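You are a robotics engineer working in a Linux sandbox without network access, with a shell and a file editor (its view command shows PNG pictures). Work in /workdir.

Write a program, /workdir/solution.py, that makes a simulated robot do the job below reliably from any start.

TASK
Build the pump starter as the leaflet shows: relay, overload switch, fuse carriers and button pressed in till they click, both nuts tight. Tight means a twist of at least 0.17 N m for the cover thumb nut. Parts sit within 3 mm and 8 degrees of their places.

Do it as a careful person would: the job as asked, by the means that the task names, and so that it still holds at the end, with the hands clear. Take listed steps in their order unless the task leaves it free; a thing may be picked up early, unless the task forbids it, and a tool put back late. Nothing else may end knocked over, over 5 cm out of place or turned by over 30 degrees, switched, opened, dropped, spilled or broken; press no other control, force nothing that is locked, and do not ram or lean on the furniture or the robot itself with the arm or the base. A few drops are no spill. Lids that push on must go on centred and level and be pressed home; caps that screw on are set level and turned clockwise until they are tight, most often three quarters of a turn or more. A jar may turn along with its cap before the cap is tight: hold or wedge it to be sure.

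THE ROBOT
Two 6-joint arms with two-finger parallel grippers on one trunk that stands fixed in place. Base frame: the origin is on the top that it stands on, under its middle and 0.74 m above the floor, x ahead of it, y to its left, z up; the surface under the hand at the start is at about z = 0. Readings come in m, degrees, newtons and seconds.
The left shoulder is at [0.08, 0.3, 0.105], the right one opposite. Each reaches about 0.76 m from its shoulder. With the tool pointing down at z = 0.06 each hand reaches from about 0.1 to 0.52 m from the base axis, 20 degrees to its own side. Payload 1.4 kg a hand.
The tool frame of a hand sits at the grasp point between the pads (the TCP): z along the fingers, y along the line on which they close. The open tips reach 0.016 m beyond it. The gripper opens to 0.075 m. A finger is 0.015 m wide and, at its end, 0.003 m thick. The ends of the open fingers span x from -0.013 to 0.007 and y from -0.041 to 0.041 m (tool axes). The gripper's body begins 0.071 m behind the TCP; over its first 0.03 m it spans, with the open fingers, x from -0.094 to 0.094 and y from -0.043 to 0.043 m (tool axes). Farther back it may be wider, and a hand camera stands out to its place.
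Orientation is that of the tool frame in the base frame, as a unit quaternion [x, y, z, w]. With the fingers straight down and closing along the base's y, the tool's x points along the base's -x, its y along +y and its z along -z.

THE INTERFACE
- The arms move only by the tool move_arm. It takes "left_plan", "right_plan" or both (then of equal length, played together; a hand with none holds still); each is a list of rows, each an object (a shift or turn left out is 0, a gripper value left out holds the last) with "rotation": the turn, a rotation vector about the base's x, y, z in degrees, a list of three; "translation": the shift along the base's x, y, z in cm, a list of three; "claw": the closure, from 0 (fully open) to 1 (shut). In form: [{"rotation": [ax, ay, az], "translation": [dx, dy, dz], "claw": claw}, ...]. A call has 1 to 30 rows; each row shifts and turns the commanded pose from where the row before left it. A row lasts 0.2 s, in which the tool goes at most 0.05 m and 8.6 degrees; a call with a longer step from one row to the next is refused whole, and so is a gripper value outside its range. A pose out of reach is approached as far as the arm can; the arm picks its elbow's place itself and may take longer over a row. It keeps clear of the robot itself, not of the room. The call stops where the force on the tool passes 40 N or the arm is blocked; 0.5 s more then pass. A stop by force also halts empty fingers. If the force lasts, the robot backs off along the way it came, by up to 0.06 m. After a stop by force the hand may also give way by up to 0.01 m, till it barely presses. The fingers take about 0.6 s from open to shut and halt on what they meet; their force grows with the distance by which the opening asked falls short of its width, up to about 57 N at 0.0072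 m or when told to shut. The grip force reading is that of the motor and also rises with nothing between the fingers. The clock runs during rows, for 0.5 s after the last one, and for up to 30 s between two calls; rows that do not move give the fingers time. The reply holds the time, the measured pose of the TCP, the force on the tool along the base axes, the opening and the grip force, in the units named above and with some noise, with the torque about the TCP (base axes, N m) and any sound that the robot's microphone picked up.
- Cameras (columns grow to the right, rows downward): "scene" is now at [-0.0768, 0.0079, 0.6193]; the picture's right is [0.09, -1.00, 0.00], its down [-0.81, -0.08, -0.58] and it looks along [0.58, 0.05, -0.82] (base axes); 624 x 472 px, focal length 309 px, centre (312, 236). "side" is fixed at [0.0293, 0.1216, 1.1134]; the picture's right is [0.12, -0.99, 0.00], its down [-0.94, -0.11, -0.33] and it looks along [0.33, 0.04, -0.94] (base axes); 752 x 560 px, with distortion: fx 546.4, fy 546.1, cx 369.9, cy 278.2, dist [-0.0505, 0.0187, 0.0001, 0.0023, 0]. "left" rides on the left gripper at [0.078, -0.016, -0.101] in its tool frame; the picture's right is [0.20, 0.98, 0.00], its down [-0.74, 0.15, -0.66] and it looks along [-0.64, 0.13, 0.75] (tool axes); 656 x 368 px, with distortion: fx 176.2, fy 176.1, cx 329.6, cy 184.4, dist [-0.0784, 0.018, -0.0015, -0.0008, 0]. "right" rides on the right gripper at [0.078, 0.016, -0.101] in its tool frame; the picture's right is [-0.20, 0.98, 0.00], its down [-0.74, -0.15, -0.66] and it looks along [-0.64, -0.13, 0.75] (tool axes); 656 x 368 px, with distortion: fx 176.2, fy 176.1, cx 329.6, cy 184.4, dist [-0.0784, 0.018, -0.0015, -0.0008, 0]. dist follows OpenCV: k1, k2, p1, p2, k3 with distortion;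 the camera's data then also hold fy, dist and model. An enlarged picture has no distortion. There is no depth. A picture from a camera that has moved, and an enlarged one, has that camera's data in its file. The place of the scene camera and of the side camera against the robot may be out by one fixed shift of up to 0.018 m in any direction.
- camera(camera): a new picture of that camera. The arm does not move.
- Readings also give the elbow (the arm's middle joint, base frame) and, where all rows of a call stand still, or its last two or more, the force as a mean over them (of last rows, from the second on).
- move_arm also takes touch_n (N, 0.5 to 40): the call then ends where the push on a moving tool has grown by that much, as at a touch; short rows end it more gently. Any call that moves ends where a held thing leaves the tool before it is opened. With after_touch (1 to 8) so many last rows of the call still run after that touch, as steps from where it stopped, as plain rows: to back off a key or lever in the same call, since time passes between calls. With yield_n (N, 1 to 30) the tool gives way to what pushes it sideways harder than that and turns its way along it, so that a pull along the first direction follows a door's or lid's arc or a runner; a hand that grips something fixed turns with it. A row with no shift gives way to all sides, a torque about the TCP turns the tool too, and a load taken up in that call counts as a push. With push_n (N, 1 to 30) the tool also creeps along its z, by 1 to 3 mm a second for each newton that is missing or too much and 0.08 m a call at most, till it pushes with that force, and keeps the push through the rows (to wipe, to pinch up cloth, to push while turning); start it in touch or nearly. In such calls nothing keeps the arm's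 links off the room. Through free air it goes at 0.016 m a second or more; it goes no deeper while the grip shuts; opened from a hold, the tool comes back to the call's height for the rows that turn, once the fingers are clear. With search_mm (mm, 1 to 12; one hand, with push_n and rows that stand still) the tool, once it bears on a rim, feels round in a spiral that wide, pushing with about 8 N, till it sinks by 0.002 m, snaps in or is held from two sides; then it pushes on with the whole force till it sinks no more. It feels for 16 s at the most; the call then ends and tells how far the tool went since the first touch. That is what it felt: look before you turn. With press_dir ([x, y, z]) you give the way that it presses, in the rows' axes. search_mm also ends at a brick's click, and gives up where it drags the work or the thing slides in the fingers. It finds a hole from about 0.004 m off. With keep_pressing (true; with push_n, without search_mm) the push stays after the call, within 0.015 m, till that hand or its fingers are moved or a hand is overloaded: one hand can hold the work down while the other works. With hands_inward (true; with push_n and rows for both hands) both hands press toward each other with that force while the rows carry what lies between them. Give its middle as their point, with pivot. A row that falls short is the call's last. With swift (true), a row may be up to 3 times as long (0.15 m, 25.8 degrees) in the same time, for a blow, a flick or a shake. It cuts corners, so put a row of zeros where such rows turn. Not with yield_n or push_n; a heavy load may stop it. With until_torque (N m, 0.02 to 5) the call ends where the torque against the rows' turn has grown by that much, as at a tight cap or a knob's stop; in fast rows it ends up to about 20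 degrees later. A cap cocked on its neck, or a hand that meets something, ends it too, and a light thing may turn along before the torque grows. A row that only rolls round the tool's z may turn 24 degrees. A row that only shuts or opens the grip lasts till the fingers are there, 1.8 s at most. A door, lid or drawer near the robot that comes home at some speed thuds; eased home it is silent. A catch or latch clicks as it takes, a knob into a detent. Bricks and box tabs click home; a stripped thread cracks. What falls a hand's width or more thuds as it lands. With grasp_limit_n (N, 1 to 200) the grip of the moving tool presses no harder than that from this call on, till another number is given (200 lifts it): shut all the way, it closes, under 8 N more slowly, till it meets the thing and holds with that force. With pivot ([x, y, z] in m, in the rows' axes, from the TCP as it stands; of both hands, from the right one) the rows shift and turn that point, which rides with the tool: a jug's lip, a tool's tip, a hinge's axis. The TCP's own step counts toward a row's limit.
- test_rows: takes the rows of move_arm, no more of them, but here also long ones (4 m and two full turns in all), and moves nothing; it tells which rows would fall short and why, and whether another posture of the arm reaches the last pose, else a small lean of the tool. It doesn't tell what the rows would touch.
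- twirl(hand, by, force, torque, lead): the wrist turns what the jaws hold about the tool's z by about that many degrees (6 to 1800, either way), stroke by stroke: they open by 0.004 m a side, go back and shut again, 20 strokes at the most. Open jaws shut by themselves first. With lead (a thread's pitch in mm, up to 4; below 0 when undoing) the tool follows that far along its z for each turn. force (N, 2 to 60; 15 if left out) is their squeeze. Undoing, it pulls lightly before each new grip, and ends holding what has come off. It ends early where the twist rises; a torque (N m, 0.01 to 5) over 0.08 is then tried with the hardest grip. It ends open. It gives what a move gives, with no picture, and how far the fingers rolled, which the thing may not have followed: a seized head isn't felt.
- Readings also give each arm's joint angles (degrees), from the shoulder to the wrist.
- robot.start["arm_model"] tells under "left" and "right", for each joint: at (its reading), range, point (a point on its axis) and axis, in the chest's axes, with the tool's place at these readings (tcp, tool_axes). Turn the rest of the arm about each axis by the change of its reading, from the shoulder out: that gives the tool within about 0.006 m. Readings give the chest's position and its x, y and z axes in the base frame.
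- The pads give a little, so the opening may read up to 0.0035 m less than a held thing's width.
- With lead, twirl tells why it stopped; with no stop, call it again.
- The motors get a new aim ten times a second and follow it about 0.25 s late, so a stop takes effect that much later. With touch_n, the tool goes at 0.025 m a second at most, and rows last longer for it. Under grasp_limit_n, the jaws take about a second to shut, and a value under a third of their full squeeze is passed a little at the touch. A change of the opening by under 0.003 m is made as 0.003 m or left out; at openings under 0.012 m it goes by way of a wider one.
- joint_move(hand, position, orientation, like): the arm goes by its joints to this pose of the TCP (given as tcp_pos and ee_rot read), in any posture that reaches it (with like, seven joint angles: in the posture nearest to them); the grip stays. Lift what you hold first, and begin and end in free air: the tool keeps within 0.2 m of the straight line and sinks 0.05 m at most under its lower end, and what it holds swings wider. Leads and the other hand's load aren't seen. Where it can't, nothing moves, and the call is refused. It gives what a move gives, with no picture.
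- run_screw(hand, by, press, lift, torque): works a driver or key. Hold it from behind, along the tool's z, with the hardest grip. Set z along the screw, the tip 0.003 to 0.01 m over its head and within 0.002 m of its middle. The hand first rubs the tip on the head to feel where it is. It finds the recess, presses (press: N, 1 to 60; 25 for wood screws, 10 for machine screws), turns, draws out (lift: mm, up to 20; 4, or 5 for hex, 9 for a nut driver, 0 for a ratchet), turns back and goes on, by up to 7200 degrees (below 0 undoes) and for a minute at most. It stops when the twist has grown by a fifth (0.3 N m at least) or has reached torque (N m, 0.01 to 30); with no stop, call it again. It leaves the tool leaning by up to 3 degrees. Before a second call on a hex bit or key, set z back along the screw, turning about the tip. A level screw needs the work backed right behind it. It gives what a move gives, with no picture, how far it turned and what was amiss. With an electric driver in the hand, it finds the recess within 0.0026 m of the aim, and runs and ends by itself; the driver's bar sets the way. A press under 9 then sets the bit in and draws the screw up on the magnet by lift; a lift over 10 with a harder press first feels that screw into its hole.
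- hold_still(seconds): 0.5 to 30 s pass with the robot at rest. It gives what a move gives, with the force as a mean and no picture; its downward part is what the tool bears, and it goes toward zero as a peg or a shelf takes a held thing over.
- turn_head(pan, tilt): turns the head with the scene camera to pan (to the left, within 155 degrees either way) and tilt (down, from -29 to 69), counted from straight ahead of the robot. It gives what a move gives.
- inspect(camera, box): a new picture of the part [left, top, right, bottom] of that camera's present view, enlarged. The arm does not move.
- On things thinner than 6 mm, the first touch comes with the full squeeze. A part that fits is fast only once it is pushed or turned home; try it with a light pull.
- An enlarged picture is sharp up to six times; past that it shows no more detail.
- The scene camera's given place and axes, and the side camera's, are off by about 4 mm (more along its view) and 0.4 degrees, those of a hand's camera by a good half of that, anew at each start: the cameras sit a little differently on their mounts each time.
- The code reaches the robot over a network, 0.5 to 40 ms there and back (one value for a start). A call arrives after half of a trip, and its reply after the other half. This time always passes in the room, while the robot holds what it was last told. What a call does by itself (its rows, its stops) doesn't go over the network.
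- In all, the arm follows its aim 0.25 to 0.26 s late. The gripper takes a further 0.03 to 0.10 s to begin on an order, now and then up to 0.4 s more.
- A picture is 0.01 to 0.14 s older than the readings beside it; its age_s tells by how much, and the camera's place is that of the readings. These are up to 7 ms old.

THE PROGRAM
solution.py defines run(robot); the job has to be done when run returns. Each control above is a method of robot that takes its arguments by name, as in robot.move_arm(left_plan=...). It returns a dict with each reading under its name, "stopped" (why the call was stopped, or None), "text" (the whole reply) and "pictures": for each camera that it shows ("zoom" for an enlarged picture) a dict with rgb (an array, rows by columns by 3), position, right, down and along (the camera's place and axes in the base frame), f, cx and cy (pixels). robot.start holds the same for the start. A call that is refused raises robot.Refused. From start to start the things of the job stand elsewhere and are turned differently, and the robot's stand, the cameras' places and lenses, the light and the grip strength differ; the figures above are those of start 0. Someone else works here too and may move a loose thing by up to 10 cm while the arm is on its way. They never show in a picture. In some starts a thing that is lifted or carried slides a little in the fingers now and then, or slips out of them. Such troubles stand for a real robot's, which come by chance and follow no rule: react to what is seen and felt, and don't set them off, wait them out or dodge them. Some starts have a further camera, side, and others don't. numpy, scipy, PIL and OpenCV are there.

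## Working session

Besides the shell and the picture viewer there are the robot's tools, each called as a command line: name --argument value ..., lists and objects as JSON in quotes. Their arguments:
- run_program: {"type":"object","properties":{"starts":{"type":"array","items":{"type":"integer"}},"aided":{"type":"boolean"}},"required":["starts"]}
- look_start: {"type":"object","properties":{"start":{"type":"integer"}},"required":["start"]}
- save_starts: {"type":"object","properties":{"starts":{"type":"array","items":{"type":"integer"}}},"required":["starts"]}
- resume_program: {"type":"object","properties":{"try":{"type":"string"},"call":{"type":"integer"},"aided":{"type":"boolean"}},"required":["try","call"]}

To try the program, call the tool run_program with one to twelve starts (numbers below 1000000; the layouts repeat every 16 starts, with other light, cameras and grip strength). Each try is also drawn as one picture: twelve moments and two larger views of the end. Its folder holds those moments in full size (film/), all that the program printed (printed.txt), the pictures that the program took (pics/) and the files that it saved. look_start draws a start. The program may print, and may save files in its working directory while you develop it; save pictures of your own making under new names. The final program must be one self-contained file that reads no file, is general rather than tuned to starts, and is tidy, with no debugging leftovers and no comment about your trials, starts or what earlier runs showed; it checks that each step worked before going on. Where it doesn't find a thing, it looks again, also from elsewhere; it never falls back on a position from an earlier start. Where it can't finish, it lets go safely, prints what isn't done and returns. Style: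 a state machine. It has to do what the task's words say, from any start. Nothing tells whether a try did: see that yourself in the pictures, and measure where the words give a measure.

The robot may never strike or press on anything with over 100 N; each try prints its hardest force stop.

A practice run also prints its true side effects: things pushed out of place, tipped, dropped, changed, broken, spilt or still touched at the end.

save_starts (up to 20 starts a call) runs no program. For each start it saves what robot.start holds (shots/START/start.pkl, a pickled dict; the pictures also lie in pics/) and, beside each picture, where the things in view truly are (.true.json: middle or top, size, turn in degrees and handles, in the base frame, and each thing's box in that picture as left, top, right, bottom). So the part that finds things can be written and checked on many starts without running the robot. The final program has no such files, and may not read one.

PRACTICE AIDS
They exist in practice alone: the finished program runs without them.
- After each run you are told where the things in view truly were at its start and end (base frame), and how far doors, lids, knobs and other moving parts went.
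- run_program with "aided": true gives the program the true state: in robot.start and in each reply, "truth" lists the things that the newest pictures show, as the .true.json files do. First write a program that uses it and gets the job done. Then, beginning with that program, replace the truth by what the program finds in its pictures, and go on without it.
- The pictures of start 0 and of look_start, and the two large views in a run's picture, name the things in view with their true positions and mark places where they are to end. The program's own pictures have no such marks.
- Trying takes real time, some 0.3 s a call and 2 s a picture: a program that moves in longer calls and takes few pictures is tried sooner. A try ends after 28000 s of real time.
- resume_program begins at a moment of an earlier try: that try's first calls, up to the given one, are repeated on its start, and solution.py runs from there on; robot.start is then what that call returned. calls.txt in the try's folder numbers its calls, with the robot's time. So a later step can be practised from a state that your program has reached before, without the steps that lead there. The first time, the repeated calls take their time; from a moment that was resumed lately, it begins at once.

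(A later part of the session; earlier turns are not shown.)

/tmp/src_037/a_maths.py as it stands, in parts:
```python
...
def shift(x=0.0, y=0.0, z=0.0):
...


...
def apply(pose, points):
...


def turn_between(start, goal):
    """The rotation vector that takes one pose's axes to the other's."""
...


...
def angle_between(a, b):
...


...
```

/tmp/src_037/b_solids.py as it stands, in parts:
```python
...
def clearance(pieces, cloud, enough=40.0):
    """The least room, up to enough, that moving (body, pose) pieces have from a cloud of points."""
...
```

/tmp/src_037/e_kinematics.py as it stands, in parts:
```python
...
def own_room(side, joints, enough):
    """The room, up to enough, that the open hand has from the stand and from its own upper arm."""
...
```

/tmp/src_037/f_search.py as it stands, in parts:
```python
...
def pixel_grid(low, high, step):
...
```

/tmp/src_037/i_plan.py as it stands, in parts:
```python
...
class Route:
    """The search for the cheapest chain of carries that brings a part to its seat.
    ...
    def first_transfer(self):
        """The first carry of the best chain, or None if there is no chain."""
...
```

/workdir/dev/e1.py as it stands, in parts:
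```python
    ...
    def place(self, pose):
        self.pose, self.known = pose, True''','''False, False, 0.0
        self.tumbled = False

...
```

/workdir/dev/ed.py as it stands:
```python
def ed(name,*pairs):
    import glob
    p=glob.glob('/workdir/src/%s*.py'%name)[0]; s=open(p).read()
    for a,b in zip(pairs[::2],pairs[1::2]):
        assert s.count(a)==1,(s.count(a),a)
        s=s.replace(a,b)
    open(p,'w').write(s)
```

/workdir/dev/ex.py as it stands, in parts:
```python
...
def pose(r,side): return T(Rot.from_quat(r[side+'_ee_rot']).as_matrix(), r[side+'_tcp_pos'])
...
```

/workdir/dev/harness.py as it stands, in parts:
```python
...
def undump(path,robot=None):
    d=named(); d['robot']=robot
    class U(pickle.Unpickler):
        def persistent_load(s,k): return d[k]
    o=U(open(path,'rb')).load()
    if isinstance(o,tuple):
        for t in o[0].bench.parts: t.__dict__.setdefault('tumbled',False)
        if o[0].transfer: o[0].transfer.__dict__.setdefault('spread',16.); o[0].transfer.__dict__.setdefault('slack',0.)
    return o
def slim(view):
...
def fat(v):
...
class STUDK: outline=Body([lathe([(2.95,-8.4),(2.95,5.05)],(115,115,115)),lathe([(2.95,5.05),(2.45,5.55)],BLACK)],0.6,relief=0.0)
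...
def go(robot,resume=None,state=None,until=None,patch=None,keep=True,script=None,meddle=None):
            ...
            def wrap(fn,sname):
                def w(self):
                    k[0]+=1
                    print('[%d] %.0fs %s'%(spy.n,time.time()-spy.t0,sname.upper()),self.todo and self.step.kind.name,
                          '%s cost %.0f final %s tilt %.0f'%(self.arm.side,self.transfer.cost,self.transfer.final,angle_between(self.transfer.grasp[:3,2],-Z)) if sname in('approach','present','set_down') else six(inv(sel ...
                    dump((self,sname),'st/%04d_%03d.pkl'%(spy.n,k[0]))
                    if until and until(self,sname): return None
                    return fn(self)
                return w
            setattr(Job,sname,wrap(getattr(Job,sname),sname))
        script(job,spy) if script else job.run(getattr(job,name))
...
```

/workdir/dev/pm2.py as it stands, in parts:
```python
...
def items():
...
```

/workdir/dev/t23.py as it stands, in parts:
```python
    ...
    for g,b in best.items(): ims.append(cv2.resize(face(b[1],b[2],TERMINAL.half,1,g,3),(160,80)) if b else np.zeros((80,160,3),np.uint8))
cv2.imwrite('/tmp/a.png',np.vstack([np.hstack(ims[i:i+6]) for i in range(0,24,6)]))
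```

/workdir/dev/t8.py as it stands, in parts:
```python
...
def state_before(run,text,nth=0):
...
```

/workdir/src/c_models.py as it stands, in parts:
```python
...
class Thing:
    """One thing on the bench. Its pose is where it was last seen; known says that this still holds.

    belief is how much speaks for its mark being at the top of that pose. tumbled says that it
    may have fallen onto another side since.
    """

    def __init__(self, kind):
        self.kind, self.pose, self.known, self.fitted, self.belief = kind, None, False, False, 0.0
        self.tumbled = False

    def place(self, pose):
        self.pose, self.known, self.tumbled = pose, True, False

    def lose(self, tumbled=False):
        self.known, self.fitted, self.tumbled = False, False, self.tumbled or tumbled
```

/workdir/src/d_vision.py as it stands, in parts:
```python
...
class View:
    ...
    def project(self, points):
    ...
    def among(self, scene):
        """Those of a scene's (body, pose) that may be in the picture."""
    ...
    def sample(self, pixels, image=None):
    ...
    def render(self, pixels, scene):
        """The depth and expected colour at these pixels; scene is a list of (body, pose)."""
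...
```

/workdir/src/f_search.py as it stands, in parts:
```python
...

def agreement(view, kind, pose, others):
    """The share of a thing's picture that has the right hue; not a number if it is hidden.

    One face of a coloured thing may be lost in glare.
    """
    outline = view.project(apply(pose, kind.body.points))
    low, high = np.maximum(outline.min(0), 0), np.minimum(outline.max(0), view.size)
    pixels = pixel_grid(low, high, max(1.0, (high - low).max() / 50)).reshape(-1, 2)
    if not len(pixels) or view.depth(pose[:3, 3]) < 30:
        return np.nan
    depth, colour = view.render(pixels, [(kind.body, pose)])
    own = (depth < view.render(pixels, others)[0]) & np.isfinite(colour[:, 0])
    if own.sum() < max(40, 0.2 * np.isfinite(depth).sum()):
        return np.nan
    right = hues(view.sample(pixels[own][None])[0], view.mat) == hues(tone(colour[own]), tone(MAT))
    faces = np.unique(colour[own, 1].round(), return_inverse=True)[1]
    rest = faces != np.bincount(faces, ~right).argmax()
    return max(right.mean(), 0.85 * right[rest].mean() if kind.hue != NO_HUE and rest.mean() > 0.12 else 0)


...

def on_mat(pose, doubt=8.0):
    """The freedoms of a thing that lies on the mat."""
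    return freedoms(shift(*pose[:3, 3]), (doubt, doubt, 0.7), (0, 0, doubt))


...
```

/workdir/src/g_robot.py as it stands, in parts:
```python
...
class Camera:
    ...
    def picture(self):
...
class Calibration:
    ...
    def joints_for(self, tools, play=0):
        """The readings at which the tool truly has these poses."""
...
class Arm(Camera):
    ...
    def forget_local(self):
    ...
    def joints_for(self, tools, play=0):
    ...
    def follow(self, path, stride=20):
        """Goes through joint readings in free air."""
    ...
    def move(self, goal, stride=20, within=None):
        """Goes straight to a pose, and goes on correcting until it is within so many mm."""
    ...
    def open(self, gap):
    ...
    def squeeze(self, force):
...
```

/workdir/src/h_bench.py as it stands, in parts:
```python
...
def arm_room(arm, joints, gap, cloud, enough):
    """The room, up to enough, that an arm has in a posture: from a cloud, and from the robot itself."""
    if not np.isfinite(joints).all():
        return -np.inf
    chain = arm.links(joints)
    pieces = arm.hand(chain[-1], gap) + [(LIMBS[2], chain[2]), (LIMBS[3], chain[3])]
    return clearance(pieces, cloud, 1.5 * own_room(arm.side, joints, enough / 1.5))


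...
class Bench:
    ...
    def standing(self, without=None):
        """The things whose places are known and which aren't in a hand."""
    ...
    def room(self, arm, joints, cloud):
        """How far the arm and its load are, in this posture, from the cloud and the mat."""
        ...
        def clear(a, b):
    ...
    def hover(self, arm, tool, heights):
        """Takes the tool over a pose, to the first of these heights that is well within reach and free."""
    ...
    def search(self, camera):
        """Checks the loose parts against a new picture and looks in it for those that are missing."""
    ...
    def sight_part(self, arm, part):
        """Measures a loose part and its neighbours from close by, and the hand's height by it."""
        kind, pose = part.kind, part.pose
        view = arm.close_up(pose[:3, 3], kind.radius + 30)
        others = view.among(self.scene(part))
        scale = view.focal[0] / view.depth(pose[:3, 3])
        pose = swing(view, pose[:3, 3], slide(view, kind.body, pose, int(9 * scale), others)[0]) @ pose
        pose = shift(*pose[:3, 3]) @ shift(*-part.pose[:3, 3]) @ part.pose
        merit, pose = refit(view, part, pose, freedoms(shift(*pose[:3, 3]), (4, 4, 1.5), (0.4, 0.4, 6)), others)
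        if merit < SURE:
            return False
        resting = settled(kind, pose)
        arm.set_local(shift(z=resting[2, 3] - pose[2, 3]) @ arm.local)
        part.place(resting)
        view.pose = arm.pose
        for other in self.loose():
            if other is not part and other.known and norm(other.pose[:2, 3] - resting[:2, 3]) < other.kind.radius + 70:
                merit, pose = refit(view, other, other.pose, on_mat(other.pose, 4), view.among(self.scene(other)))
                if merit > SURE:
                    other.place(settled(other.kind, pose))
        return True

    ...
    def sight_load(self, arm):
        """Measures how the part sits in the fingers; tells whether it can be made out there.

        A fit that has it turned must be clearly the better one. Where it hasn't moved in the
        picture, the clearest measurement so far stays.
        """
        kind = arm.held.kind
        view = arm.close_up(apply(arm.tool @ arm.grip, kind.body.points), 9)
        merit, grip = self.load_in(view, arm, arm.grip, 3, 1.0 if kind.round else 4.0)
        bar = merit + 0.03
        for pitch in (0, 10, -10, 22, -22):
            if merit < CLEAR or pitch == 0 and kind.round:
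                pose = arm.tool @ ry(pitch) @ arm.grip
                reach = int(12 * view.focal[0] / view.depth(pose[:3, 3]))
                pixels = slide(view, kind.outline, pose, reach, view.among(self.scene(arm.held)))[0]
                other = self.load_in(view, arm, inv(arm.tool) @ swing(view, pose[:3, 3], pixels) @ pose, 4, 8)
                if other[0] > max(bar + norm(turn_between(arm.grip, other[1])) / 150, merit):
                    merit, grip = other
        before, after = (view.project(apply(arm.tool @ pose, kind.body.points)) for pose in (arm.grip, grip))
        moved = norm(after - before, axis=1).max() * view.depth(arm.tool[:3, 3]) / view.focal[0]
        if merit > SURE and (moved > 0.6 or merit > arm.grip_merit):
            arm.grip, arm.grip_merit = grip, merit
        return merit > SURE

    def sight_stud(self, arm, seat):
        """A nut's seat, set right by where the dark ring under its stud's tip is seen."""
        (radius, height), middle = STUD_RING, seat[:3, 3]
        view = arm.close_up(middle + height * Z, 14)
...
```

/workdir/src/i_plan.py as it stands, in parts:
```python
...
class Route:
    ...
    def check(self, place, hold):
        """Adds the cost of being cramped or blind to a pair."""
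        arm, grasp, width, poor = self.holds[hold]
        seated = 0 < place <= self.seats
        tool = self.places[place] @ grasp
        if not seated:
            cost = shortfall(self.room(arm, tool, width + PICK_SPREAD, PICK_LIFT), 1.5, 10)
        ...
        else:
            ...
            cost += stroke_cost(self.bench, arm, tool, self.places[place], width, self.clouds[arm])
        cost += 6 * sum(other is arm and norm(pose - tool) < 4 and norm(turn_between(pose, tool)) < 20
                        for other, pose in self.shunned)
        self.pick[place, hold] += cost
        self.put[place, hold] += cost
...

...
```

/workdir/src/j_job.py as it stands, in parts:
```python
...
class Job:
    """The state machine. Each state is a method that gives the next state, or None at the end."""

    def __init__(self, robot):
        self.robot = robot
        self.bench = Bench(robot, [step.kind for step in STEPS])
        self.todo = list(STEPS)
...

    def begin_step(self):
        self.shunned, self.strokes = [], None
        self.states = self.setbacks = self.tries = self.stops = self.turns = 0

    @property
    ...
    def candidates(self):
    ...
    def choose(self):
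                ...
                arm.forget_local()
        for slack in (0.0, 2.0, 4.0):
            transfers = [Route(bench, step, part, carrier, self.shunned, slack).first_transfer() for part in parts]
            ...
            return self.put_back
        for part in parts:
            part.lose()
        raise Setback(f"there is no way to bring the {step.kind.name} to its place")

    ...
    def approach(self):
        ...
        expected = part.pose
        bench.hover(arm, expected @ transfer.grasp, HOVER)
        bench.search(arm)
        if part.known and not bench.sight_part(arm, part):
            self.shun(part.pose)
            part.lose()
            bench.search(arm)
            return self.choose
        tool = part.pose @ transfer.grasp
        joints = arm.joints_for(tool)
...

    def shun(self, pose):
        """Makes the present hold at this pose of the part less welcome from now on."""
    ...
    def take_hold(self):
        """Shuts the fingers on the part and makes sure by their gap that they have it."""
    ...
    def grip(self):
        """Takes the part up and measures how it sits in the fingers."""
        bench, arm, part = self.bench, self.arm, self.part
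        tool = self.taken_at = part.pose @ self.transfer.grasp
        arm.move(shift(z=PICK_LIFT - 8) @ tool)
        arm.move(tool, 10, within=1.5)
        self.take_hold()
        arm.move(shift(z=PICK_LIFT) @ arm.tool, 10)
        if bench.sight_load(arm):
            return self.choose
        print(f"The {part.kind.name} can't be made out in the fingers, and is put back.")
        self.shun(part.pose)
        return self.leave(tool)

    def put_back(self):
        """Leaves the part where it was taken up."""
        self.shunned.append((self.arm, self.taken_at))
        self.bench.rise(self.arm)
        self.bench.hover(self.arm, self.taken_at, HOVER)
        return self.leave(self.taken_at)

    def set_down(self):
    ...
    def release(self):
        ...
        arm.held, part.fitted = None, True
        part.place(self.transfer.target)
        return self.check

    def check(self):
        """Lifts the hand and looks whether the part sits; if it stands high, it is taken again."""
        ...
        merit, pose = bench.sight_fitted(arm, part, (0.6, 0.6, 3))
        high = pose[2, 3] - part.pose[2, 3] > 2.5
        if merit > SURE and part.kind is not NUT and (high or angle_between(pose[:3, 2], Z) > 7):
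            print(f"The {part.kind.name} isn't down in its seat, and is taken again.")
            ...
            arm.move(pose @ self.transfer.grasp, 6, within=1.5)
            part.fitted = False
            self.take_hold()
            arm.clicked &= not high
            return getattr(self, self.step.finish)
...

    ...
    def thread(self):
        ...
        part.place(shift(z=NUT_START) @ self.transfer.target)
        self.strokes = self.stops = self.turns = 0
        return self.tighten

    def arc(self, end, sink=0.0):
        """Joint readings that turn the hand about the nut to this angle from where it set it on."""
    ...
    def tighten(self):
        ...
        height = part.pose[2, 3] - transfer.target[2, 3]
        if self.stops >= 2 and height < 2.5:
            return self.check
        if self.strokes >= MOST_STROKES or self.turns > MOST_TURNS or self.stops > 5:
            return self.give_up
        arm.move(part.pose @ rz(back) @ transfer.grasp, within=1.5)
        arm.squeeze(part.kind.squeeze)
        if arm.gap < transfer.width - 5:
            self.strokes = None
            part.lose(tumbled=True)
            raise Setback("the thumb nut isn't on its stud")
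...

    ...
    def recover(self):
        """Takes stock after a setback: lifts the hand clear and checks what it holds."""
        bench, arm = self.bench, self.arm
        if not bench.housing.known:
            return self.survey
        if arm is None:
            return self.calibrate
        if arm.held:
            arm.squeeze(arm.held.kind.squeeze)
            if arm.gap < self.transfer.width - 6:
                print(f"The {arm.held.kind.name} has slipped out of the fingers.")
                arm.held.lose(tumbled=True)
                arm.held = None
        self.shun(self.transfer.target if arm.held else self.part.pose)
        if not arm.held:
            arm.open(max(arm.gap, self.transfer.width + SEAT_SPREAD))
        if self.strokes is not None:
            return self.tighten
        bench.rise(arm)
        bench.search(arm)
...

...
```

```bash
cd /workdir && python - <<'P'
import glob,re,collections,numpy as np
D=collections.defaultdict(collections.Counter)
for f in sorted(glob.glob('runs/040_start*/printed.txt')+glob.glob('runs/03[2-7]_start*/printed.txt')):
    n=0
    for l in open(f):
        if re.match(r'\[\d+\] \d+s (HOOK|INSERT|THREAD)',l): n+=1
        m=re.match(r"The (.*) is in place",l)
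        if m: D[m.group(1)][n]+=1; n=0
for k,v in D.items(): print(k,sorted(v.items()))
P
ls runs/040_start61/fits | grep -i gromm | head -60 | tr '\n' ' '
```

```text
terminal block [(1, 32), (3, 1)]
relay [(1, 31)]
overload switch [(1, 30), (2, 1)]
fuse carrier [(1, 59), (2, 3)]
capacitor [(1, 31)]
grommet [(1, 45), (2, 11), (3, 1), (4, 1), (7, 2), (9, 2)]
cover [(1, 28), (2, 3)]
thumb nut [(1, 38), (2, 13), (3, 1), (4, 1), (5, 1), (6, 4), (16, 2), (28, 1)]
button [(1, 30)]
0088_4_gromm.jpg 0088_4_gromm.pkl 0193_1_gromm.jpg 0193_1_gromm.pkl 0328_7_gromm.jpg 0328_7_gromm.pkl 0359_8_gromm.jpg 0359_8_gromm.pkl 0365_9_gromm.jpg 0365_9_gromm.pkl 0376_0_gromm.jpg 0376_0_gromm.pkl 0383_1_gromm.jpg 0383_1_gromm.pkl 0386_3_gromm.jpg 0386_3_gromm.pkl 0392_5_gromm.jpg 0392_5_gromm.pkl 0403_7_gromm.jpg 0403_7_gromm.pkl 0410_8_gromm.jpg 0410_8_gromm.pkl 0415_9_gromm.jpg 0415_9_gromm.pkl 0428_0_gromm.jpg 0428_0_gromm.pkl 0433_1_gromm.jpg 0433_1_gromm.pkl 0436_2_gromm.jpg 0436_2_gromm.pkl 0441_3_gromm.jpg 0441_3_gromm.pkl 0445_4_gromm.jpg 0445_4_gromm.pkl 0451_5_gromm.jpg 0451_5_gromm.pkl 0454_6_gromm.jpg 0454_6_gromm.pkl 0459_7_gromm.jpg 0459_7_gromm.pkl 0465_8_gromm.jpg 0465_8_gromm.pkl 0470_9_gromm.jpg 0470_9_gromm.pkl 0473_1_gromm.jpg 0473_1_gromm.pkl 0478_3_gromm.jpg 0478_3_gromm.pkl 0478_4_gromm.jpg 0478_4_gromm.pkl 0478_5_gromm.jpg 0478_5_gromm.pkl 0478_6_gromm.jpg 0478_6_gromm.pkl 0478_7_gromm.jpg 0478_7_gromm.pkl 0478_8_gromm.jpg 0478_8_gromm.pkl 0486_0_gromm.jpg 0486_0_gromm.pkl 
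```

```bash
cd /workdir && export OMP_NUM_THREADS=1 OPENBLAS_NUM_THREADS=1 && cd dev && python - <<'P'
from harness import *
fs=['0359_8','0365_9','0383_1','0454_6','0459_7','0465_8','0470_9','0473_1']
ims=[]
for n in fs:
    d=undump('/workdir/runs/040_start61/fits/%s_gromm.pkl'%n); v=d['view']; p=v.project(apply(d['pose'],d['kind'].body.points)); c=p.mean(0); r=np.ptp(p,axis=0).max()*0.65
    im=cv2.getRectSubPix(v.rgb,(int(2*r),int(2*r)),tuple(c)); im=cv2.resize(im,(260,260),interpolation=cv2.INTER_CUBIC)
    im=np.clip(im.astype(float)*2.6,0,255).astype(np.uint8); cv2.putText(im,n+' %.1f'%d['pose'][2,2],(4,16),0,0.5,(255,255,0),1); ims.append(im)
cv2.imwrite('/tmp/a.png',np.vstack([np.hstack(ims[:4]),np.hstack(ims[4:])])[...,::-1])
P
```

```text
(no output)
```

View /tmp/a.png

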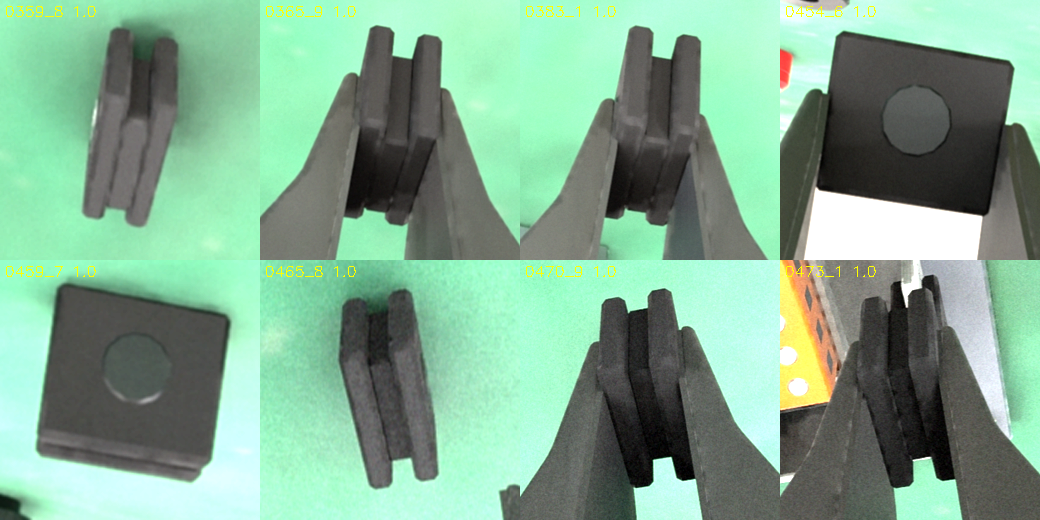

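```bash
cd /workdir && cat src/d_vision.py | sed -n 60,233p
```

```text
            pixels = self.project(points)
            return self.depth(points).max() > 0 and (pixels.max(0) > 0).all() and (pixels.min(0) < self.size).all()

        return [piece for piece in scene if inside(*piece)]

    def sample(self, pixels, image=None):
        pixels = np.asarray(pixels, np.float32)
        return cv2.remap(self.tones if image is None else image, pixels[..., 0], pixels[..., 1],
                         cv2.INTER_LINEAR, borderMode=cv2.BORDER_REPLICATE)

    def render(self, pixels, scene):
        """The depth and expected colour at these pixels; scene is a list of (body, pose)."""
        rays = self.rays(pixels)
        depth = np.full(len(rays), np.inf)
        colour = np.tile(MAT, (len(rays), 1))
        for body, pose in scene:
            outline = self.project(apply(pose, body.points))
            lows = np.minimum.reduceat(outline, body.starts[:-1])
            highs = np.maximum.reduceat(outline, body.starts[:-1])
            near = np.flatnonzero(((pixels >= lows.min(0)) & (pixels <= highs.max(0))).all(1))
            origin, local = apply(inv(pose), self.pose[:3, 3]), rays[near] @ pose[:3, :3]
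            u, v = pixels[near].T
            for solid, low, high in zip(body.solids, lows, highs):
                inside = np.flatnonzero((u >= low[0]) & (u <= high[0]) & (v >= low[1]) & (v <= high[1]))
                if len(inside):
                    reach, face = solid.entry(origin, local[inside])
                    hit = reach < depth[near[inside]]
                    where = near[inside[hit]]
                    depth[where] = reach[hit]
                    up = solid.planes[face[hit], :3] @ pose[2, :3]
                    shade = 0.75 + body.relief * (np.maximum(up, -0.4)[:, None] - 0.3)
                    colour[where] = np.nan if solid.colour is None else solid.colour * shade
        return depth, colour


class Edges:
    """The edges of a body that a view should show, with the change of tone across each.

    Beside a vivid colour, what is of unknown colour counts as grey; elsewhere it gives no edge.
    """

    def __init__(self, view, body, pose, others=()):
        sight = apply(inv(pose), view.pose[:3, 3]) - body.samples
        left, right = ((face * sight).sum(1) > 0 for face in body.faces)
        creased = (body.faces[0] * body.faces[1]).sum(1) < 0.9
        points = apply(pose, body.samples)
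        pixels, depth = view.project(points), view.depth(points)
        index = np.flatnonzero(((left != right) | (left & creased)) & view.shows(pixels) & (depth > 20))
        points, pixels, depth = points[index], pixels[index], depth[index]
        along = view.project(points + 0.1 * body.tangents[index] @ pose[:3, :3].T) - pixels
        across = np.c_[-along[:, 1], along[:, 0]] / (norm(along, axis=1, keepdims=True) + 1e-9)
        probes = np.vstack([pixels + side * across for side in (-0.1, 0.1, -1.5, 1.5)])
        reach, colour = view.render(probes, [(body, pose), *others])
        reach, tones = reach.reshape(4, -1), tone(colour).reshape(4, -1, 3)
        opposite = tones[[1, 0, 3, 2]]
        tones = np.where(np.isnan(tones) & (norm(opposite[..., 1:], axis=2, keepdims=True) > 0.5), opposite * X, tones)
        change = tones[3] - tones[2]
        contrast = norm(np.nan_to_num(change), axis=1)
        seen = (reach[:2] > depth - 0.2 - depth / view.focal[0]).any(0)
        keep = seen & (contrast > 0.16) & (np.nan_to_num((tones[1] - tones[0]) * change).sum(1) > 0.01)
        self.view, self.index = view, index[keep]
        self.points, self.pixels, self.across = points[keep], pixels[keep], across[keep]
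        self.change, self.contrast = change[keep] / contrast[keep, None], contrast[keep]

    def __len__(self):
        return len(self.index)

    def profiles(self, reach):
        """How well the picture matches each edge, for each whole-pixel offset across it.

        Where the hue changes, it doesn't matter which side is the lighter one.
        """
        steps = np.arange(-reach - 1, reach + 2)[None, :, None]
        line = self.pixels[:, None] + steps * self.across[:, None]
        along = (self.across[:, ::-1] * (1.5, -1.5))[:, None]
        colours = sum(self.view.sample(line + side * along, self.view.colours) for side in (-1, 0, 1)) / 3
        change = (colours[:, 2:] - colours[:, :-2]) / (colours.mean(1, keepdims=True) + 20) @ OPPONENT.T
        light, hue = change[..., 0], (change[..., 1:] * self.change[:, None, 1:]).sum(2)
        vivid = norm(self.change[:, 1:], axis=1, keepdims=True)
        lighter_or_darker = np.clip(0.6 * np.abs(light) * vivid, 0, 1.2 * np.maximum(hue, 0))
        return np.where((vivid > 0.5) & (vivid * self.contrast[:, None] > 0.14),
                        (hue + lighter_or_darker) / np.maximum(vivid, 0.5), hue + light * self.change[:, :1])

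    def candidates(self, reach):
        """The offsets of the peaks across each edge, and how much each is like the edge."""
        match = self.profiles(reach + 1)
        before, here, after = match[:, :-2], match[:, 1:-1], match[:, 2:]
        peak = (here > before) & (here >= after) & (here > 0.03)
        fine = 0.5 * (before - after) / np.minimum(before - 2 * here + after, -1e-6)
        likeness = np.where(peak, here / (0.25 * self.contrast[:, None] + 0.03), 0)
        likeness = np.minimum(likeness, 2.0) ** 2
        best = np.argsort(-likeness, axis=1)[:, :6]
        offsets = np.arange(-reach, reach + 1) + np.clip(fine, -0.5, 0.5)
        return np.take_along_axis(offsets, best, 1), np.take_along_axis(likeness, best, 1)

    def slopes(self, twists):
        """Pixels of movement across each edge for one unit of each twist."""
        moved = [self.points + 0.01 * (np.cross(t[:3], self.points) + t[3:]) for t in twists]
        return np.column_stack([((self.view.project(m) - self.pixels) * self.across).sum(1) * 100
                                for m in moved])


def assign(offsets, likeness, expected, blur):
    """Softly pairs each edge with the peaks near where it is expected: offset and certainty."""
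    odds = likeness * np.exp(-0.5 * ((offsets - expected[:, None]) / blur) ** 2)
    total = odds.sum(1)
    return (odds * offsets).sum(1) / (total + 1e-9), total / (total + 0.15)


class Fit:
    """Where a body was found: its pose, the share of its edges that match, and their number."""

    def __init__(self, pose, score=0.0, count=0):
        self.pose, self.score, self.count = pose, score, count


def fit(views, body, pose, twists, others=(), reaches=(16, 6, 3), attached=()):
    """Moves a body along the twists until its edges lie on those of the pictures.

    others stay where they are and only hide or back the body; attached (body, pose in the
    body's frame) do the same but move with it. reaches are the search widths in pixels.
    """
    twists = np.array(twists)
    amounts, result = np.zeros(len(twists)), Fit(pose)
    for reach in reaches:
        now = screw(amounts @ twists) @ pose
        scene = [*others, *((part, now @ place) for part, place in attached)]
        edges = [e for e in (Edges(view, body, now, scene) for view in views) if len(e)]
        if sum(map(len, edges)) < 12:
            return Fit(pose)
        offsets, likeness = map(np.vstack, zip(*(e.candidates(reach) for e in edges)))
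        slopes = np.vstack([e.slopes(twists) for e in edges])
        step = np.zeros(len(twists))
        for blur in np.geomspace(0.6 * reach, max(0.8, 0.12 * reach), 10):
            target, certainty = assign(offsets, likeness, slopes @ step, blur)
            weights = certainty / (2 * blur ** 2) * min(1, INDEPENDENT_EDGES / len(offsets))
            information = slopes.T @ (weights[:, None] * slopes)
            step = np.linalg.solve(information + np.eye(len(twists)),
                                   slopes.T @ (weights * target) - amounts)
        amounts = amounts + step
        score = assign(offsets, likeness, slopes @ step, 0.8)[1].mean()
        result = Fit(screw(amounts @ twists) @ pose, score, len(offsets))
    return result


def slide(view, body, pose, reach, others=()):
    """The shift in pixels, up to reach, at which the picture best matches the body's edges."""
    edges = Edges(view, body, pose, others)
    if len(edges) < 12:
        return np.zeros(2), 0.0
    stride = max(1, round(reach / 14))
    if stride not in view.blurred:
        view.blurred[stride] = cv2.GaussianBlur(view.tones, (0, 0), 0.6 * stride)
    tones = view.blurred[stride]
    some = slice(None, None, max(1, len(edges) // 350))
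    grid = np.arange(-reach, reach + 1, stride)
    shifts = np.array(list(itertools.product(grid, grid)))
    middle = edges.pixels[some, None] + shifts
    span = edges.across[some, None] * (0.6 * stride + 0.6)
    change = view.sample(middle + span, tones) - view.sample(middle - span, tones)
    match = (change * edges.change[some, None]).sum(2) / (0.4 * edges.contrast[some, None] + 0.03)
    scores = np.clip(match, -0.5, 1).mean(0)
    return shifts[scores.argmax()].astype(float), float(scores.max())


def swing(view, point, pixels):
    """The turn about the camera that moves a point by so many pixels in the picture."""
    before = point - view.pose[:3, 3]
    after = view.rays([view.project(point) + pixels])[0]
    axis = np.cross(before, after)
    about = shift(*view.pose[:3, 3])
    return about @ turn(axis / (norm(axis) + 1e-12) * angle_between(before, after)) @ inv(about)
```

```bash
cd /workdir && export OMP_NUM_THREADS=1 OPENBLAS_NUM_THREADS=1 && cd dev && cat > t25.py <<'P'
from harness import *
def ev(view,kind,pose,others):
    outline = view.project(apply(pose, kind.body.points))
    low, high = np.maximum(outline.min(0), 0), np.minimum(outline.max(0), view.size)
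    pixels = pixel_grid(low, high, max(1.0, (high - low).max() / 90)).reshape(-1, 2)
    up,down=(np.isfinite(view.render(pixels,[(kind.body,e)])[0]) for e in (pose,pose@rx(180)))
    free=~np.isfinite(view.render(pixels,others)[0])
    dark=view.sample(pixels[None])[0][:,0]<view.mat[0]-0.6
    tell=free&(up!=down)
    return (np.where(dark==up,1,-1)[tell].sum()/max(tell.sum(),30)), tell.sum()
for f in sorted(glob.glob('/workdir/runs/040_start6[0-6]/fits/*gromm.pkl')):
    d=undump(f)
    if d['merit']<0.55: continue
    v=fat(d['view']); held=any(a[3] is GROMMET for a in d['arms'])
    others=d['others']+[(k.body,p) for k,p in d['things'] if norm(p[:3,3]-d['pose'][:3,3])>3]
    e,n=ev(v,GROMMET,d['pose'],others)
    if n>10: print(f[18:25],f[31:37],'H' if held else '-','up %.1f'%d['pose'][2,2],'%.2f'%e,n,end=' | ')
P
python t25.py | fold -w 4000
```

```text
start60 0320_3 - up 1.0 -1.00 32 | start60 0327_4 H up 1.0 0.90 105 | start60 0330_6 H up 1.0 0.85 54 | start60 0334_8 H up 1.0 0.82 56 | start60 0348_1 - up 1.0 -1.00 30 | start60 0354_2 H up 1.0 0.57 157 | start60 0357_4 H up 1.0 0.63 123 | start60 0363_1 H up 1.0 0.10 71 | start60 0363_6 H up 1.0 0.11 74 | start60 0363_7 H up 1.0 0.08 74 | start61 0328_7 - up 1.0 -0.97 63 | start61 0359_8 - up 1.0 -0.88 81 | start61 0365_9 H up 1.0 0.92 119 | start61 0376_0 - up 1.0 -0.85 80 | start61 0383_1 H up 1.0 0.93 110 | start61 0465_8 - up 1.0 -1.00 67 | start61 0470_9 H up 1.0 -0.81 85 | start61 0473_1 H up 1.0 -1.00 47 | start62 0482_8 - up 1.0 -0.87 60 | start62 0487_9 H up 1.0 0.92 77 | start62 0523_8 - up 1.0 -0.74 38 | start62 0528_9 H up 1.0 0.95 78 | start63 0785_4 - up 1.0 -1.00 67 | start63 0790_5 H up 1.0 0.95 81 | start63 0793_7 H up 1.0 0.91 46 | start63 0798_9 H up 1.0 0.91 46 | start63 0806_1 H up 1.0 0.87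 47 | start63 0821_4 - up 1.0 -1.00 84 | start63 0826_5 H up 1.0 0.93 110 | start63 0837_6 - up 1.0 -1.00 77 | start63 0842_7 H up 1.0 0.93 107 | start63 0845_0 H up 1.0 0.96 54 | start63 0845_1 H up 1.0 1.00 54 | start63 0845_2 H up 1.0 0.96 54 | start63 0845_4 H up 1.0 0.92 53 | start63 0845_9 H up 1.0 0.93 55 | start64 0382_6 - up 1.0 -1.00 83 | start64 0390_8 H up 1.0 0.90 101 | start64 0393_0 H up 1.0 0.78 54 | start64 0398_2 H up 1.0 0.82 56 | start64 0412_5 - up 1.0 -0.92 78 | start64 0419_6 H up 1.0 0.94 105 | start64 0422_8 H up 1.0 0.78 73 | start65 0109_1 - up 1.0 -1.00 123 | start65 0133_2 - up 1.0 -1.00 93 | start65 0370_8 - up 1.0 -1.00 65 | start65 0375_9 H up 1.0 0.92 77 | start65 0396_1 - up 1.0 -0.93 60 | start65 0401_2 H up 1.0 0.90 79 | start66 0165_6 - up 1.0 -1.00 127 | start66 0393_9 - up 1.0 -0.97 62 | start66 0398_0 H up 1.0 0.92 79 | start66 0401_2 H up 1.0 0.87 46 | start66 0401_3 H up 1.0 0.79 47 | start66 0401_4 H up 1.0 0.91 47 | start66 0401_5 H up 1.0 0.83 47 | start66 0401_6 H up 1.0 1.00 49 | start66 0407_9 H up 1.0 0.87 47 | start66 0426_2 - up 1.0 -1.00 82 | start66 0431_3 H up 1.0 0.86 111 | start66 0442_4 - up 1.0 -1.00 81 | start66 0449_5 H up 1.0 0.87 111 | start66 0452_7 H up 1.0 0.47 28 | 
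```

```bash
cd /workdir/dev && python - <<'P'
from ed import ed
ed('f_',
'''def agreement(view, kind, pose, others):
    """The share of a thing's picture that has the right hue; not a number if it is hidden.

    One face of a coloured thing may be lost in glare.
    """
    outline = view.project(apply(pose, kind.body.points))
    low, high = np.maximum(outline.min(0), 0), np.minimum(outline.max(0), view.size)
    pixels = pixel_grid(low, high, max(1.0, (high - low).max() / 50)).reshape(-1, 2)
''','''def pixels_round(view, kind, pose, count):
    """A grid of pixels, up to count wide, over a thing's box in the picture."""
    outline = view.project(apply(pose, kind.body.points))
    low, high = np.maximum(outline.min(0), 0), np.minimum(outline.max(0), view.size)
    return pixel_grid(low, high, max(1.0, (high - low).max() / count)).reshape(-1, 2)


def agreement(view, kind, pose, others):
    """The share of a thing's picture that has the right hue; not a number if it is hidden.

    One face of a coloured thing may be lost in glare.
    """
    pixels = pixels_round(view, kind, pose, 50)
''',
'''def on_mat(pose, doubt=8.0):''','''def is_inverted(view, kind, pose, others):
    """Whether a dark thing, held clear of its shadow, has the outline of this pose turned end for end."""
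    pixels = pixels_round(view, kind, pose, 90)
    upright, inverted, hidden = (np.isfinite(view.render(pixels, scene)[0])
                                 for scene in ([(kind.body, pose)], [(kind.body, pose @ rx(180))], others))
    dark = view.sample(pixels[None])[0, :, 0] < view.mat[0] - 0.6
    telling = (upright != inverted) & ~hidden
    return telling.sum() > 30 and (dark == inverted)[telling].mean() > 0.75


def on_mat(pose, doubt=8.0):''')
ed('h_',
'''    """The room, up to enough, that an arm has in a posture: from a cloud, and from the robot itself."""
''','''    """The room, up to enough, that an arm has in a posture: from a cloud, and from the robot itself.

    The robot keeps clear of itself anyway, so the last of the berth that is given to it counts little.
    """
''',
'''    return clearance(pieces, cloud, 1.5 * own_room(arm.side, joints, enough / 1.5))
''','''    own = own_room(arm.side, joints, enough / 1.5)
    return clearance(pieces, cloud, min(enough, max(1.5 * own, 1.5 + 0.15 * own)))
''',
'''        part.place(resting)
        view.pose = arm.pose
''','''        part.place(resting)
        part.tumbled, view.pose = False, arm.pose
''',
'''            arm.grip, arm.grip_merit = grip, merit
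        return merit > SURE
''','''            arm.grip, arm.grip_merit = grip, merit
        if (kind is GROMMET and merit > SURE and not arm.held.belief
                and is_inverted(view, kind, arm.tool @ grip, view.among(self.scene(arm.held)))):
            arm.grip = grip @ rx(180)
        return merit > SURE
''')
ed('c_',
'''    belief is how much speaks for its mark being at the top of that pose. tumbled says that it
    may have fallen onto another side since.
''','''    belief is how much speaks for that pose having its top at the right end. tumbled says that it
    may have fallen onto another side since it was last measured from close by.
''',
'''        self.pose, self.known, self.tumbled = pose, True, False
''','''        self.pose, self.known = pose, True
''')
ed('i_',
'''        cost += 6 * sum(other is arm and norm(pose - tool) < 4 and norm(turn_between(pose, tool)) < 20
                        for other, pose in self.shunned)
''','''        failures = sum(other is arm and norm(pose - tool) < 4 and norm(turn_between(pose, tool)) < 20
                       for other, pose in self.shunned)
        cost += (0, 6, np.inf)[min(failures, 2)]
''')
ed('j_',
'''        self.shunned, self.strokes = [], None
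        self.states = self.setbacks = self.tries = self.stops = self.turns = 0
''','''        self.shunned, self.sequel = [], None
        self.states = self.setbacks = self.tries = self.strokes = self.stops = self.turns = 0
''',
'''    """The state machine. Each state is a method that gives the next state, or None at the end."""
''','''    """The state machine. Each state is a method that gives the next state, or None at the end.

    Once a part has been left in its seat, sequel is the state to go on with after a setback.
    """
''',
"for slack in (0.0, 2.0, 4.0):","for slack in (0.0, 0.7, 1.4, 2.5, 4.0):",
'''        for part in parts:
            part.lose()
        raise''','''        self.shunned.clear()
        for part in parts:
            part.lose()
        raise''',
'''        bench.hover(arm, expected @ transfer.grasp, HOVER)
        bench.search(arm)
        if part.known and not bench.sight_part(arm, part):
            self.shun(part.pose)
            part.lose()
''','''        bench.hover(arm, expected @ transfer.grasp, HOVER)
        if part.tumbled:
            part.lose()
        bench.search(arm)
        if part.known and not bench.sight_part(arm, part):
            self.shun(part.pose)
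            part.lose(tumbled=True)
''',
"arm.move(shift(z=PICK_LIFT - 8) @ tool)","arm.move(shift(z=PICK_LIFT - 8) @ tool, within=4)",
'''        part.place(self.transfer.target)
        return self.check
''','''        part.place(self.transfer.target)
        self.sequel = self.check
        return self.sequel
''',
'''        high = pose[2, 3] - part.pose[2, 3] > 2.5
''','''        high = pose[2, 3] - part.pose[2, 3] > (4.5 if arm.clicked else 3.0)
''',
'''            part.fitted = False
            self.take_hold()
''','''            part.fitted, self.sequel = False, None
            self.take_hold()
''',
'''        self.strokes = self.stops = self.turns = 0
        return self.tighten
''','''        self.strokes = self.stops = self.turns = 0
        self.sequel = self.tighten
        return self.sequel
''',
'''        if self.stops >= 2 and height < 2.5:
            return self.check
''','''        if self.stops >= 2 and height < 2.5:
            arm.follow(self.arc(0))
            self.sequel = self.check
            return self.sequel
''',
'''            self.strokes = None
            part.lose''','''            self.sequel = None
            part.lose''',
'''        bench, arm = self.bench, self.arm
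        if not bench.housing.known:
            return self.survey
        if arm is None:
            return self.calibrate
        if arm.held:
            arm.squeeze(arm.held.kind.squeeze)
            if arm.gap < self.transfer.width - 6:
                print(f"The {arm.held.kind.name} has slipped out of the fingers.")
                arm.held.lose(tumbled=True)
                arm.held = None
        self.shun(self.transfer.target if arm.held else self.part.pose)
        if not arm.held:
            arm.open(max(arm.gap, self.transfer.width + SEAT_SPREAD))
        if self.strokes is not None:
            return self.tighten
''','''        bench, arm, part = self.bench, self.arm, self.part
        if not bench.housing.known:
            return self.survey
        if arm is None:
            return self.calibrate
        if arm.held:
            arm.squeeze(part.kind.squeeze)
            if arm.gap < self.transfer.width - 6:
                print(f"The {part.kind.name} has slipped out of the fingers.")
                part.lose(tumbled=True)
                arm.held = None
        elif not part.fitted and norm((part.pose - arm.tool)[:3, 3]) < 50:
            part.lose(tumbled=True)
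        self.shun(self.transfer.target if arm.held else part.pose)
        if not arm.held:
            arm.open(max(arm.gap, self.transfer.width + SEAT_SPREAD))
        if self.sequel:
            return self.sequel
''')
P
grep -n "strokes" ../src/*.py; cat lib.py | head -30
```

```text
../src/j_job.py:28:        self.states = self.setbacks = self.tries = self.strokes = self.stops = self.turns = 0
../src/j_job.py:376:        self.strokes = self.stops = self.turns = 0
../src/j_job.py:393:        if self.strokes % 3 == 0:
../src/j_job.py:402:        if self.strokes >= MOST_STROKES or self.turns > MOST_TURNS or self.stops > 5:
../src/j_job.py:410:        rows = arm.rows(self.arc(-onward, 4.0 * (self.strokes < 2)), 20, 4.1 if height < 1 or self.stops else 8.3)
../src/j_job.py:414:        self.strokes, self.turns, self.stops = self.strokes + 1, self.turns + turns, self.stops + 1 if stopped else 0
import glob as _g, pickle, time, sys, os, json
for _f in sorted(_g.glob('/workdir/src/*.py')):
    exec(compile(open(_f).read(),_f,'exec'))
np.set_printoptions(precision=2,suppress=True,linewidth=170)
def draw(view,items,others=(),scale=1,im=None):
    if im is None:
        im=np.ascontiguousarray(view.rgb[...,::-1]); im=(255*(im/255.)**0.8).astype(np.uint8)
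        im=cv2.resize(im,None,fx=scale,fy=scale,interpolation=cv2.INTER_CUBIC)
    for k,(b,p) in enumerate(items):
        e=Edges(view,b,p,[x for j,x in enumerate(items) if j!=k]+list(others))
        if not len(e): continue
        o,l=e.candidates(3); _,c=assign(o,l,np.zeros(len(e)),1.0)
        for (u,v),ci in zip((e.pixels+.5)*scale-.5,c):
            cv2.circle(im,(int(u*16),int(v*16)),12 if scale>1 else 6,(0,255,255) if ci>.5 else (0,0,255),-1,cv2.LINE_AA,4)
    return im
def sheet(ims,cols,path='/tmp/a.png',sc=1):
    h=max(i.shape[0] for i in ims); w=max(i.shape[1] for i in ims)
    out=[cv2.copyMakeBorder(i,0,h-i.shape[0],0,w-i.shape[1],0) for i in ims]
    while len(out)%cols: out.append(np.zeros((h,w,3),np.uint8))
    im=np.vstack([np.hstack(out[i:i+cols]) for i in range(0,len(out),cols)])
    if sc!=1: im=cv2.resize(im,None,fx=sc,fy=sc,interpolation=cv2.INTER_AREA)
    cv2.imwrite(path,im)
def load(run): 
    d=_g.glob('/workdir/runs/%03d_*'%run)[0]
    return {e['name']:e for e in pickle.load(open(d+'/log.pkl','rb'))}
def six(M): return np.r_[M[:3,3],turn_between(np.eye(4),M)]
def bundle(build,P,items,fixed=(),rounds=(5,3,3),twist=None,show=True):
    """items: list of [view,pose,others]; refines parameters and each pose"""
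    P=dict(P); K=[k for k in P if k not in fixed]
    for reach in rounds:
```

```bash
cd /workdir/dev && export OMP_NUM_THREADS=1 OPENBLAS_NUM_THREADS=1 && python - <<'P'
s=open('harness.py').read()
s=s.replace("                return w\n","                w.__name__=sname; return w\n")
s=s.replace("        for t in o[0].bench.parts: t.__dict__.setdefault('tumbled',False)\n","        for t in o[0].bench.parts: t.__dict__.setdefault('tumbled',False)\n        o[0].__dict__.setdefault('sequel',None)\n")
open('harness.py','w').write(s)
P
(timeout 560 python t8.py 040_start67 & timeout 560 python t8.py 040_start65; wait); nproc
```

```text
040_start67/st/0086_015.pkl relay -> approach left cost 42 final False spread 16.0 slack 0.7 tip z 11.0 11s
040_start65/st/0563_163.pkl thumb nut -> approach right cost 17 final True spread 16.0 slack 1.4 tip z 8.9 105s
1
```

```bash
cd /workdir/dev && export OMP_NUM_THREADS=1 OPENBLAS_NUM_THREADS=1 && cat > t26.py <<'P'
from t8 import *
f=state_before('040_start65','there is no way to bring'); job,name=undump(f); b=job.bench
part=job.candidates()[0]; print(part.pose.round(2), len(job.shunned))
print('housing',six(b.housing.pose))
for t in b.standing(): print(t.kind.name,t.pose[:3,3].round(),end='; ')
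print()
for a in b.arms: a.forget_local()
R=Route(b,job.step,part,None,job.shunned,0.0)
c0=R.check; log=[]
def check(p,h):
    t=time.time(); c0(p,h); log.append((p,h,R.pick[p,h],R.put[p,h],time.time()-t))
R.check=check
t=time.time(); T=R.first_transfer(); print(T, time.time()-t, len(R.holds), len(R.places))
L=np.array(log); 
for name,m in (('start',L[:,0]==0),('seat',(L[:,0]>0)&(L[:,0]<=R.seats)),('stop',L[:,0]>R.seats)):
    print(name,m.sum(),'finite',np.isfinite(L[m,2]).sum(),'time',L[m,4].sum())
print('start finite left',np.isfinite(R.pick[0]).sum())
for a in b.arms:
    mine=np.array([h[0] is a for h in R.holds]); print(a.side,'pick',np.isfinite(R.pick[0,mine]).sum(),'seat',np.isfinite(R.put[1:1+R.seats][:,mine]).sum(), 'checked seat', sum(1 for p,h in R.checked if 0<p<=R.seats and mine[h]))
seen=set()
for p,h,*_ in log:
    a,g,w,poor=R.holds[h]; tool=R.places[p]@g; key=(a.side,p==0,*(tool[:3,:3]*8).round().ravel())
    if key in seen or p>R.seats: continue
    seen.add(key)
    if len(seen)<40: print(p,h,a.side,'tilt %.0f'%angle_between(tool[:3,2],-Z),a.joints_for(tool).round(),'room %.1f'%R.room(a,tool,w+5,28),R.pick[p,h].round(1))
print(len(seen))
P
python t26.py
```

```text
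[[   1.      0.02    0.    193.41]
 [  -0.02    1.      0.   -230.98]
 [   0.      0.      1.      9.55]
 [   0.      0.      0.      1.  ]] 0
housing [332.32 153.91   0.     0.     0.   -89.59]
housing [332. 154.   0.]; leaflet [548. 178.   1.]; terminal block [315. 185.  23.]; relay [358. 152.  31.]; overload switch [360. 110.  29.]; fuse carrier [309. 136.  27.]; fuse carrier [310. 106.  27.]; capacitor [357. 198.  40.]; grommet [280. 202.  30.]; grommet [281. 168.  30.]; cover [332. 154.  60.]; thumb nut [330. 219.  88.]; thumb nut [ 193. -231.   10.]; button [208. -71.   9.]; 
None 49.70843863487244 564 907
start 144 finite 29 time 0.9373962879180908
seat 763 finite 664 time 32.88221192359924
stop 159 finite 140 time 0.9613590240478516
start finite left 47
left pick 0 seat 2670 checked seat 479
right pick 47 seat 819 checked seat 284
8 285 right tilt 24 [ 56.  31.  70.  62. 105.  41.] room 4.5 3.5
0 285 right tilt 24 [ 30. -45. 156.  50. 102.  31.] room -0.8 inf
0 327 right tilt 24 [ 26. -47. 157.  49.  94.  13.] room -10.1 inf
0 336 right tilt 24 [ 21. -47. 157.  49.  86.  -5.] room -7.2 inf
0 345 right tilt 24 [ 16. -46. 156.  50.  78. -23.] room -6.1 inf
0 354 right tilt 24 [ 13. -42. 155.  52.  72. -41.] room -3.0 inf
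0 363 right tilt 24 [ 10. -37. 153.  55.  67. -59.] room -0.0 inf
0 372 right tilt 24 [  9. -32. 150.  59.  65. -77.] room -0.5 inf
0 381 right tilt 24 [  9. -27. 148.  63.  65. -93.] room 0.1 inf
0 531 right tilt 24 [ 37. -25. 147.  64. 113. 101.] room 0.3 inf
0 540 right tilt 24 [ 37. -31. 150.  60. 113.  84.] room -0.4 inf
0 549 right tilt 24 [ 36. -36. 152.  56. 111.  67.] room -1.2 inf
0 558 right tilt 24 [ 33. -41. 154.  53. 107.  49.] room -0.8 inf
0 364 right tilt 24 [ 45.   6. 133.  65. 100. -25.] room 3.9 3.7
22 364 right tilt 24 [ 40.  34.  73.  70.  65. 103.] room 5.1 inf
0 382 right tilt 24 [ 57.  -3. 141.  61. 106. -42.] room 4.1 3.5
0 391 right tilt 24 [ 63.  -9. 146.  59. 108. -51.] room 0.0 inf
0 409 right tilt 24 [ 72. -27. 157.  59. 112. -73.] room -1.4 inf
0 514 right tilt 24 [-24. -20. 153.  58.  67.  67.] room -0.7 inf
0 523 right tilt 24 [-19. -11. 148.  59.  69.  57.] room -0.6 inf
0 541 right tilt 24 [ -7.   1. 138.  62.  74.  39.] room 10.0 0.6
0 550 right tilt 24 [ -1.   5. 134.  64.  77.  30.] room 10.0 0.6
0 373 right tilt 24 [ 51.   2. 137.  63. 103. -33.] room 8.4 0.8
0 400 right tilt 24 [ 68. -17. 152.  58. 110. -62.] room -0.7 inf
0 505 right tilt 24 [-28. -30. 158.  59.  66.  80.] room -2.5 inf
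0 532 right tilt 24 [-13.  -5. 143.  60.  72.  47.] room 3.5 4.1
0 559 right tilt 24 [  5.   8. 131.  66.  80.  22.] room 10.0 0.6
0 355 right tilt 24 [ 38.   8. 130.  66.  97. -17.] room 8.4 0.9
0 286 right tilt 24 [ 12.  10. 129.  67.  84.  14.] room 10.0 0.8
0 346 right tilt 24 [ 32.  10. 128.  67.  94.  -9.] room 10.0 0.8
0 418 right tilt 24 [ 75. -40. 161.  61. 112. -87.] room -4.9 inf
0 328 right tilt 24 [ 18.  11. 127.  68.  87.   6.] room 10.0 0.9
0 337 right tilt 24 [ 25.  11. 127.  68.  90.  -1.] room 10.0 0.9
0 233 left tilt 32 [ 77.  46.  65.  35.  83. -11.] room -0.2 inf
6 233 left tilt 32 [ 33.   8. 102.  58.  60. -68.] room 3.6 5.8
0 242 left tilt 32 [79. 45. 67. 34. 92.  3.] room 1.0 inf
0 251 left tilt 32 [ 80.  46.  65.  36. 100.  17.] room 1.0 inf
0 356 right tilt 32 [  3. -48. 158.  53.  63. -50.] room -2.2 inf
3 356 right tilt 32 [ 60.  30.  73.  61. 117.  57.] room 4.8 6.4
183
```

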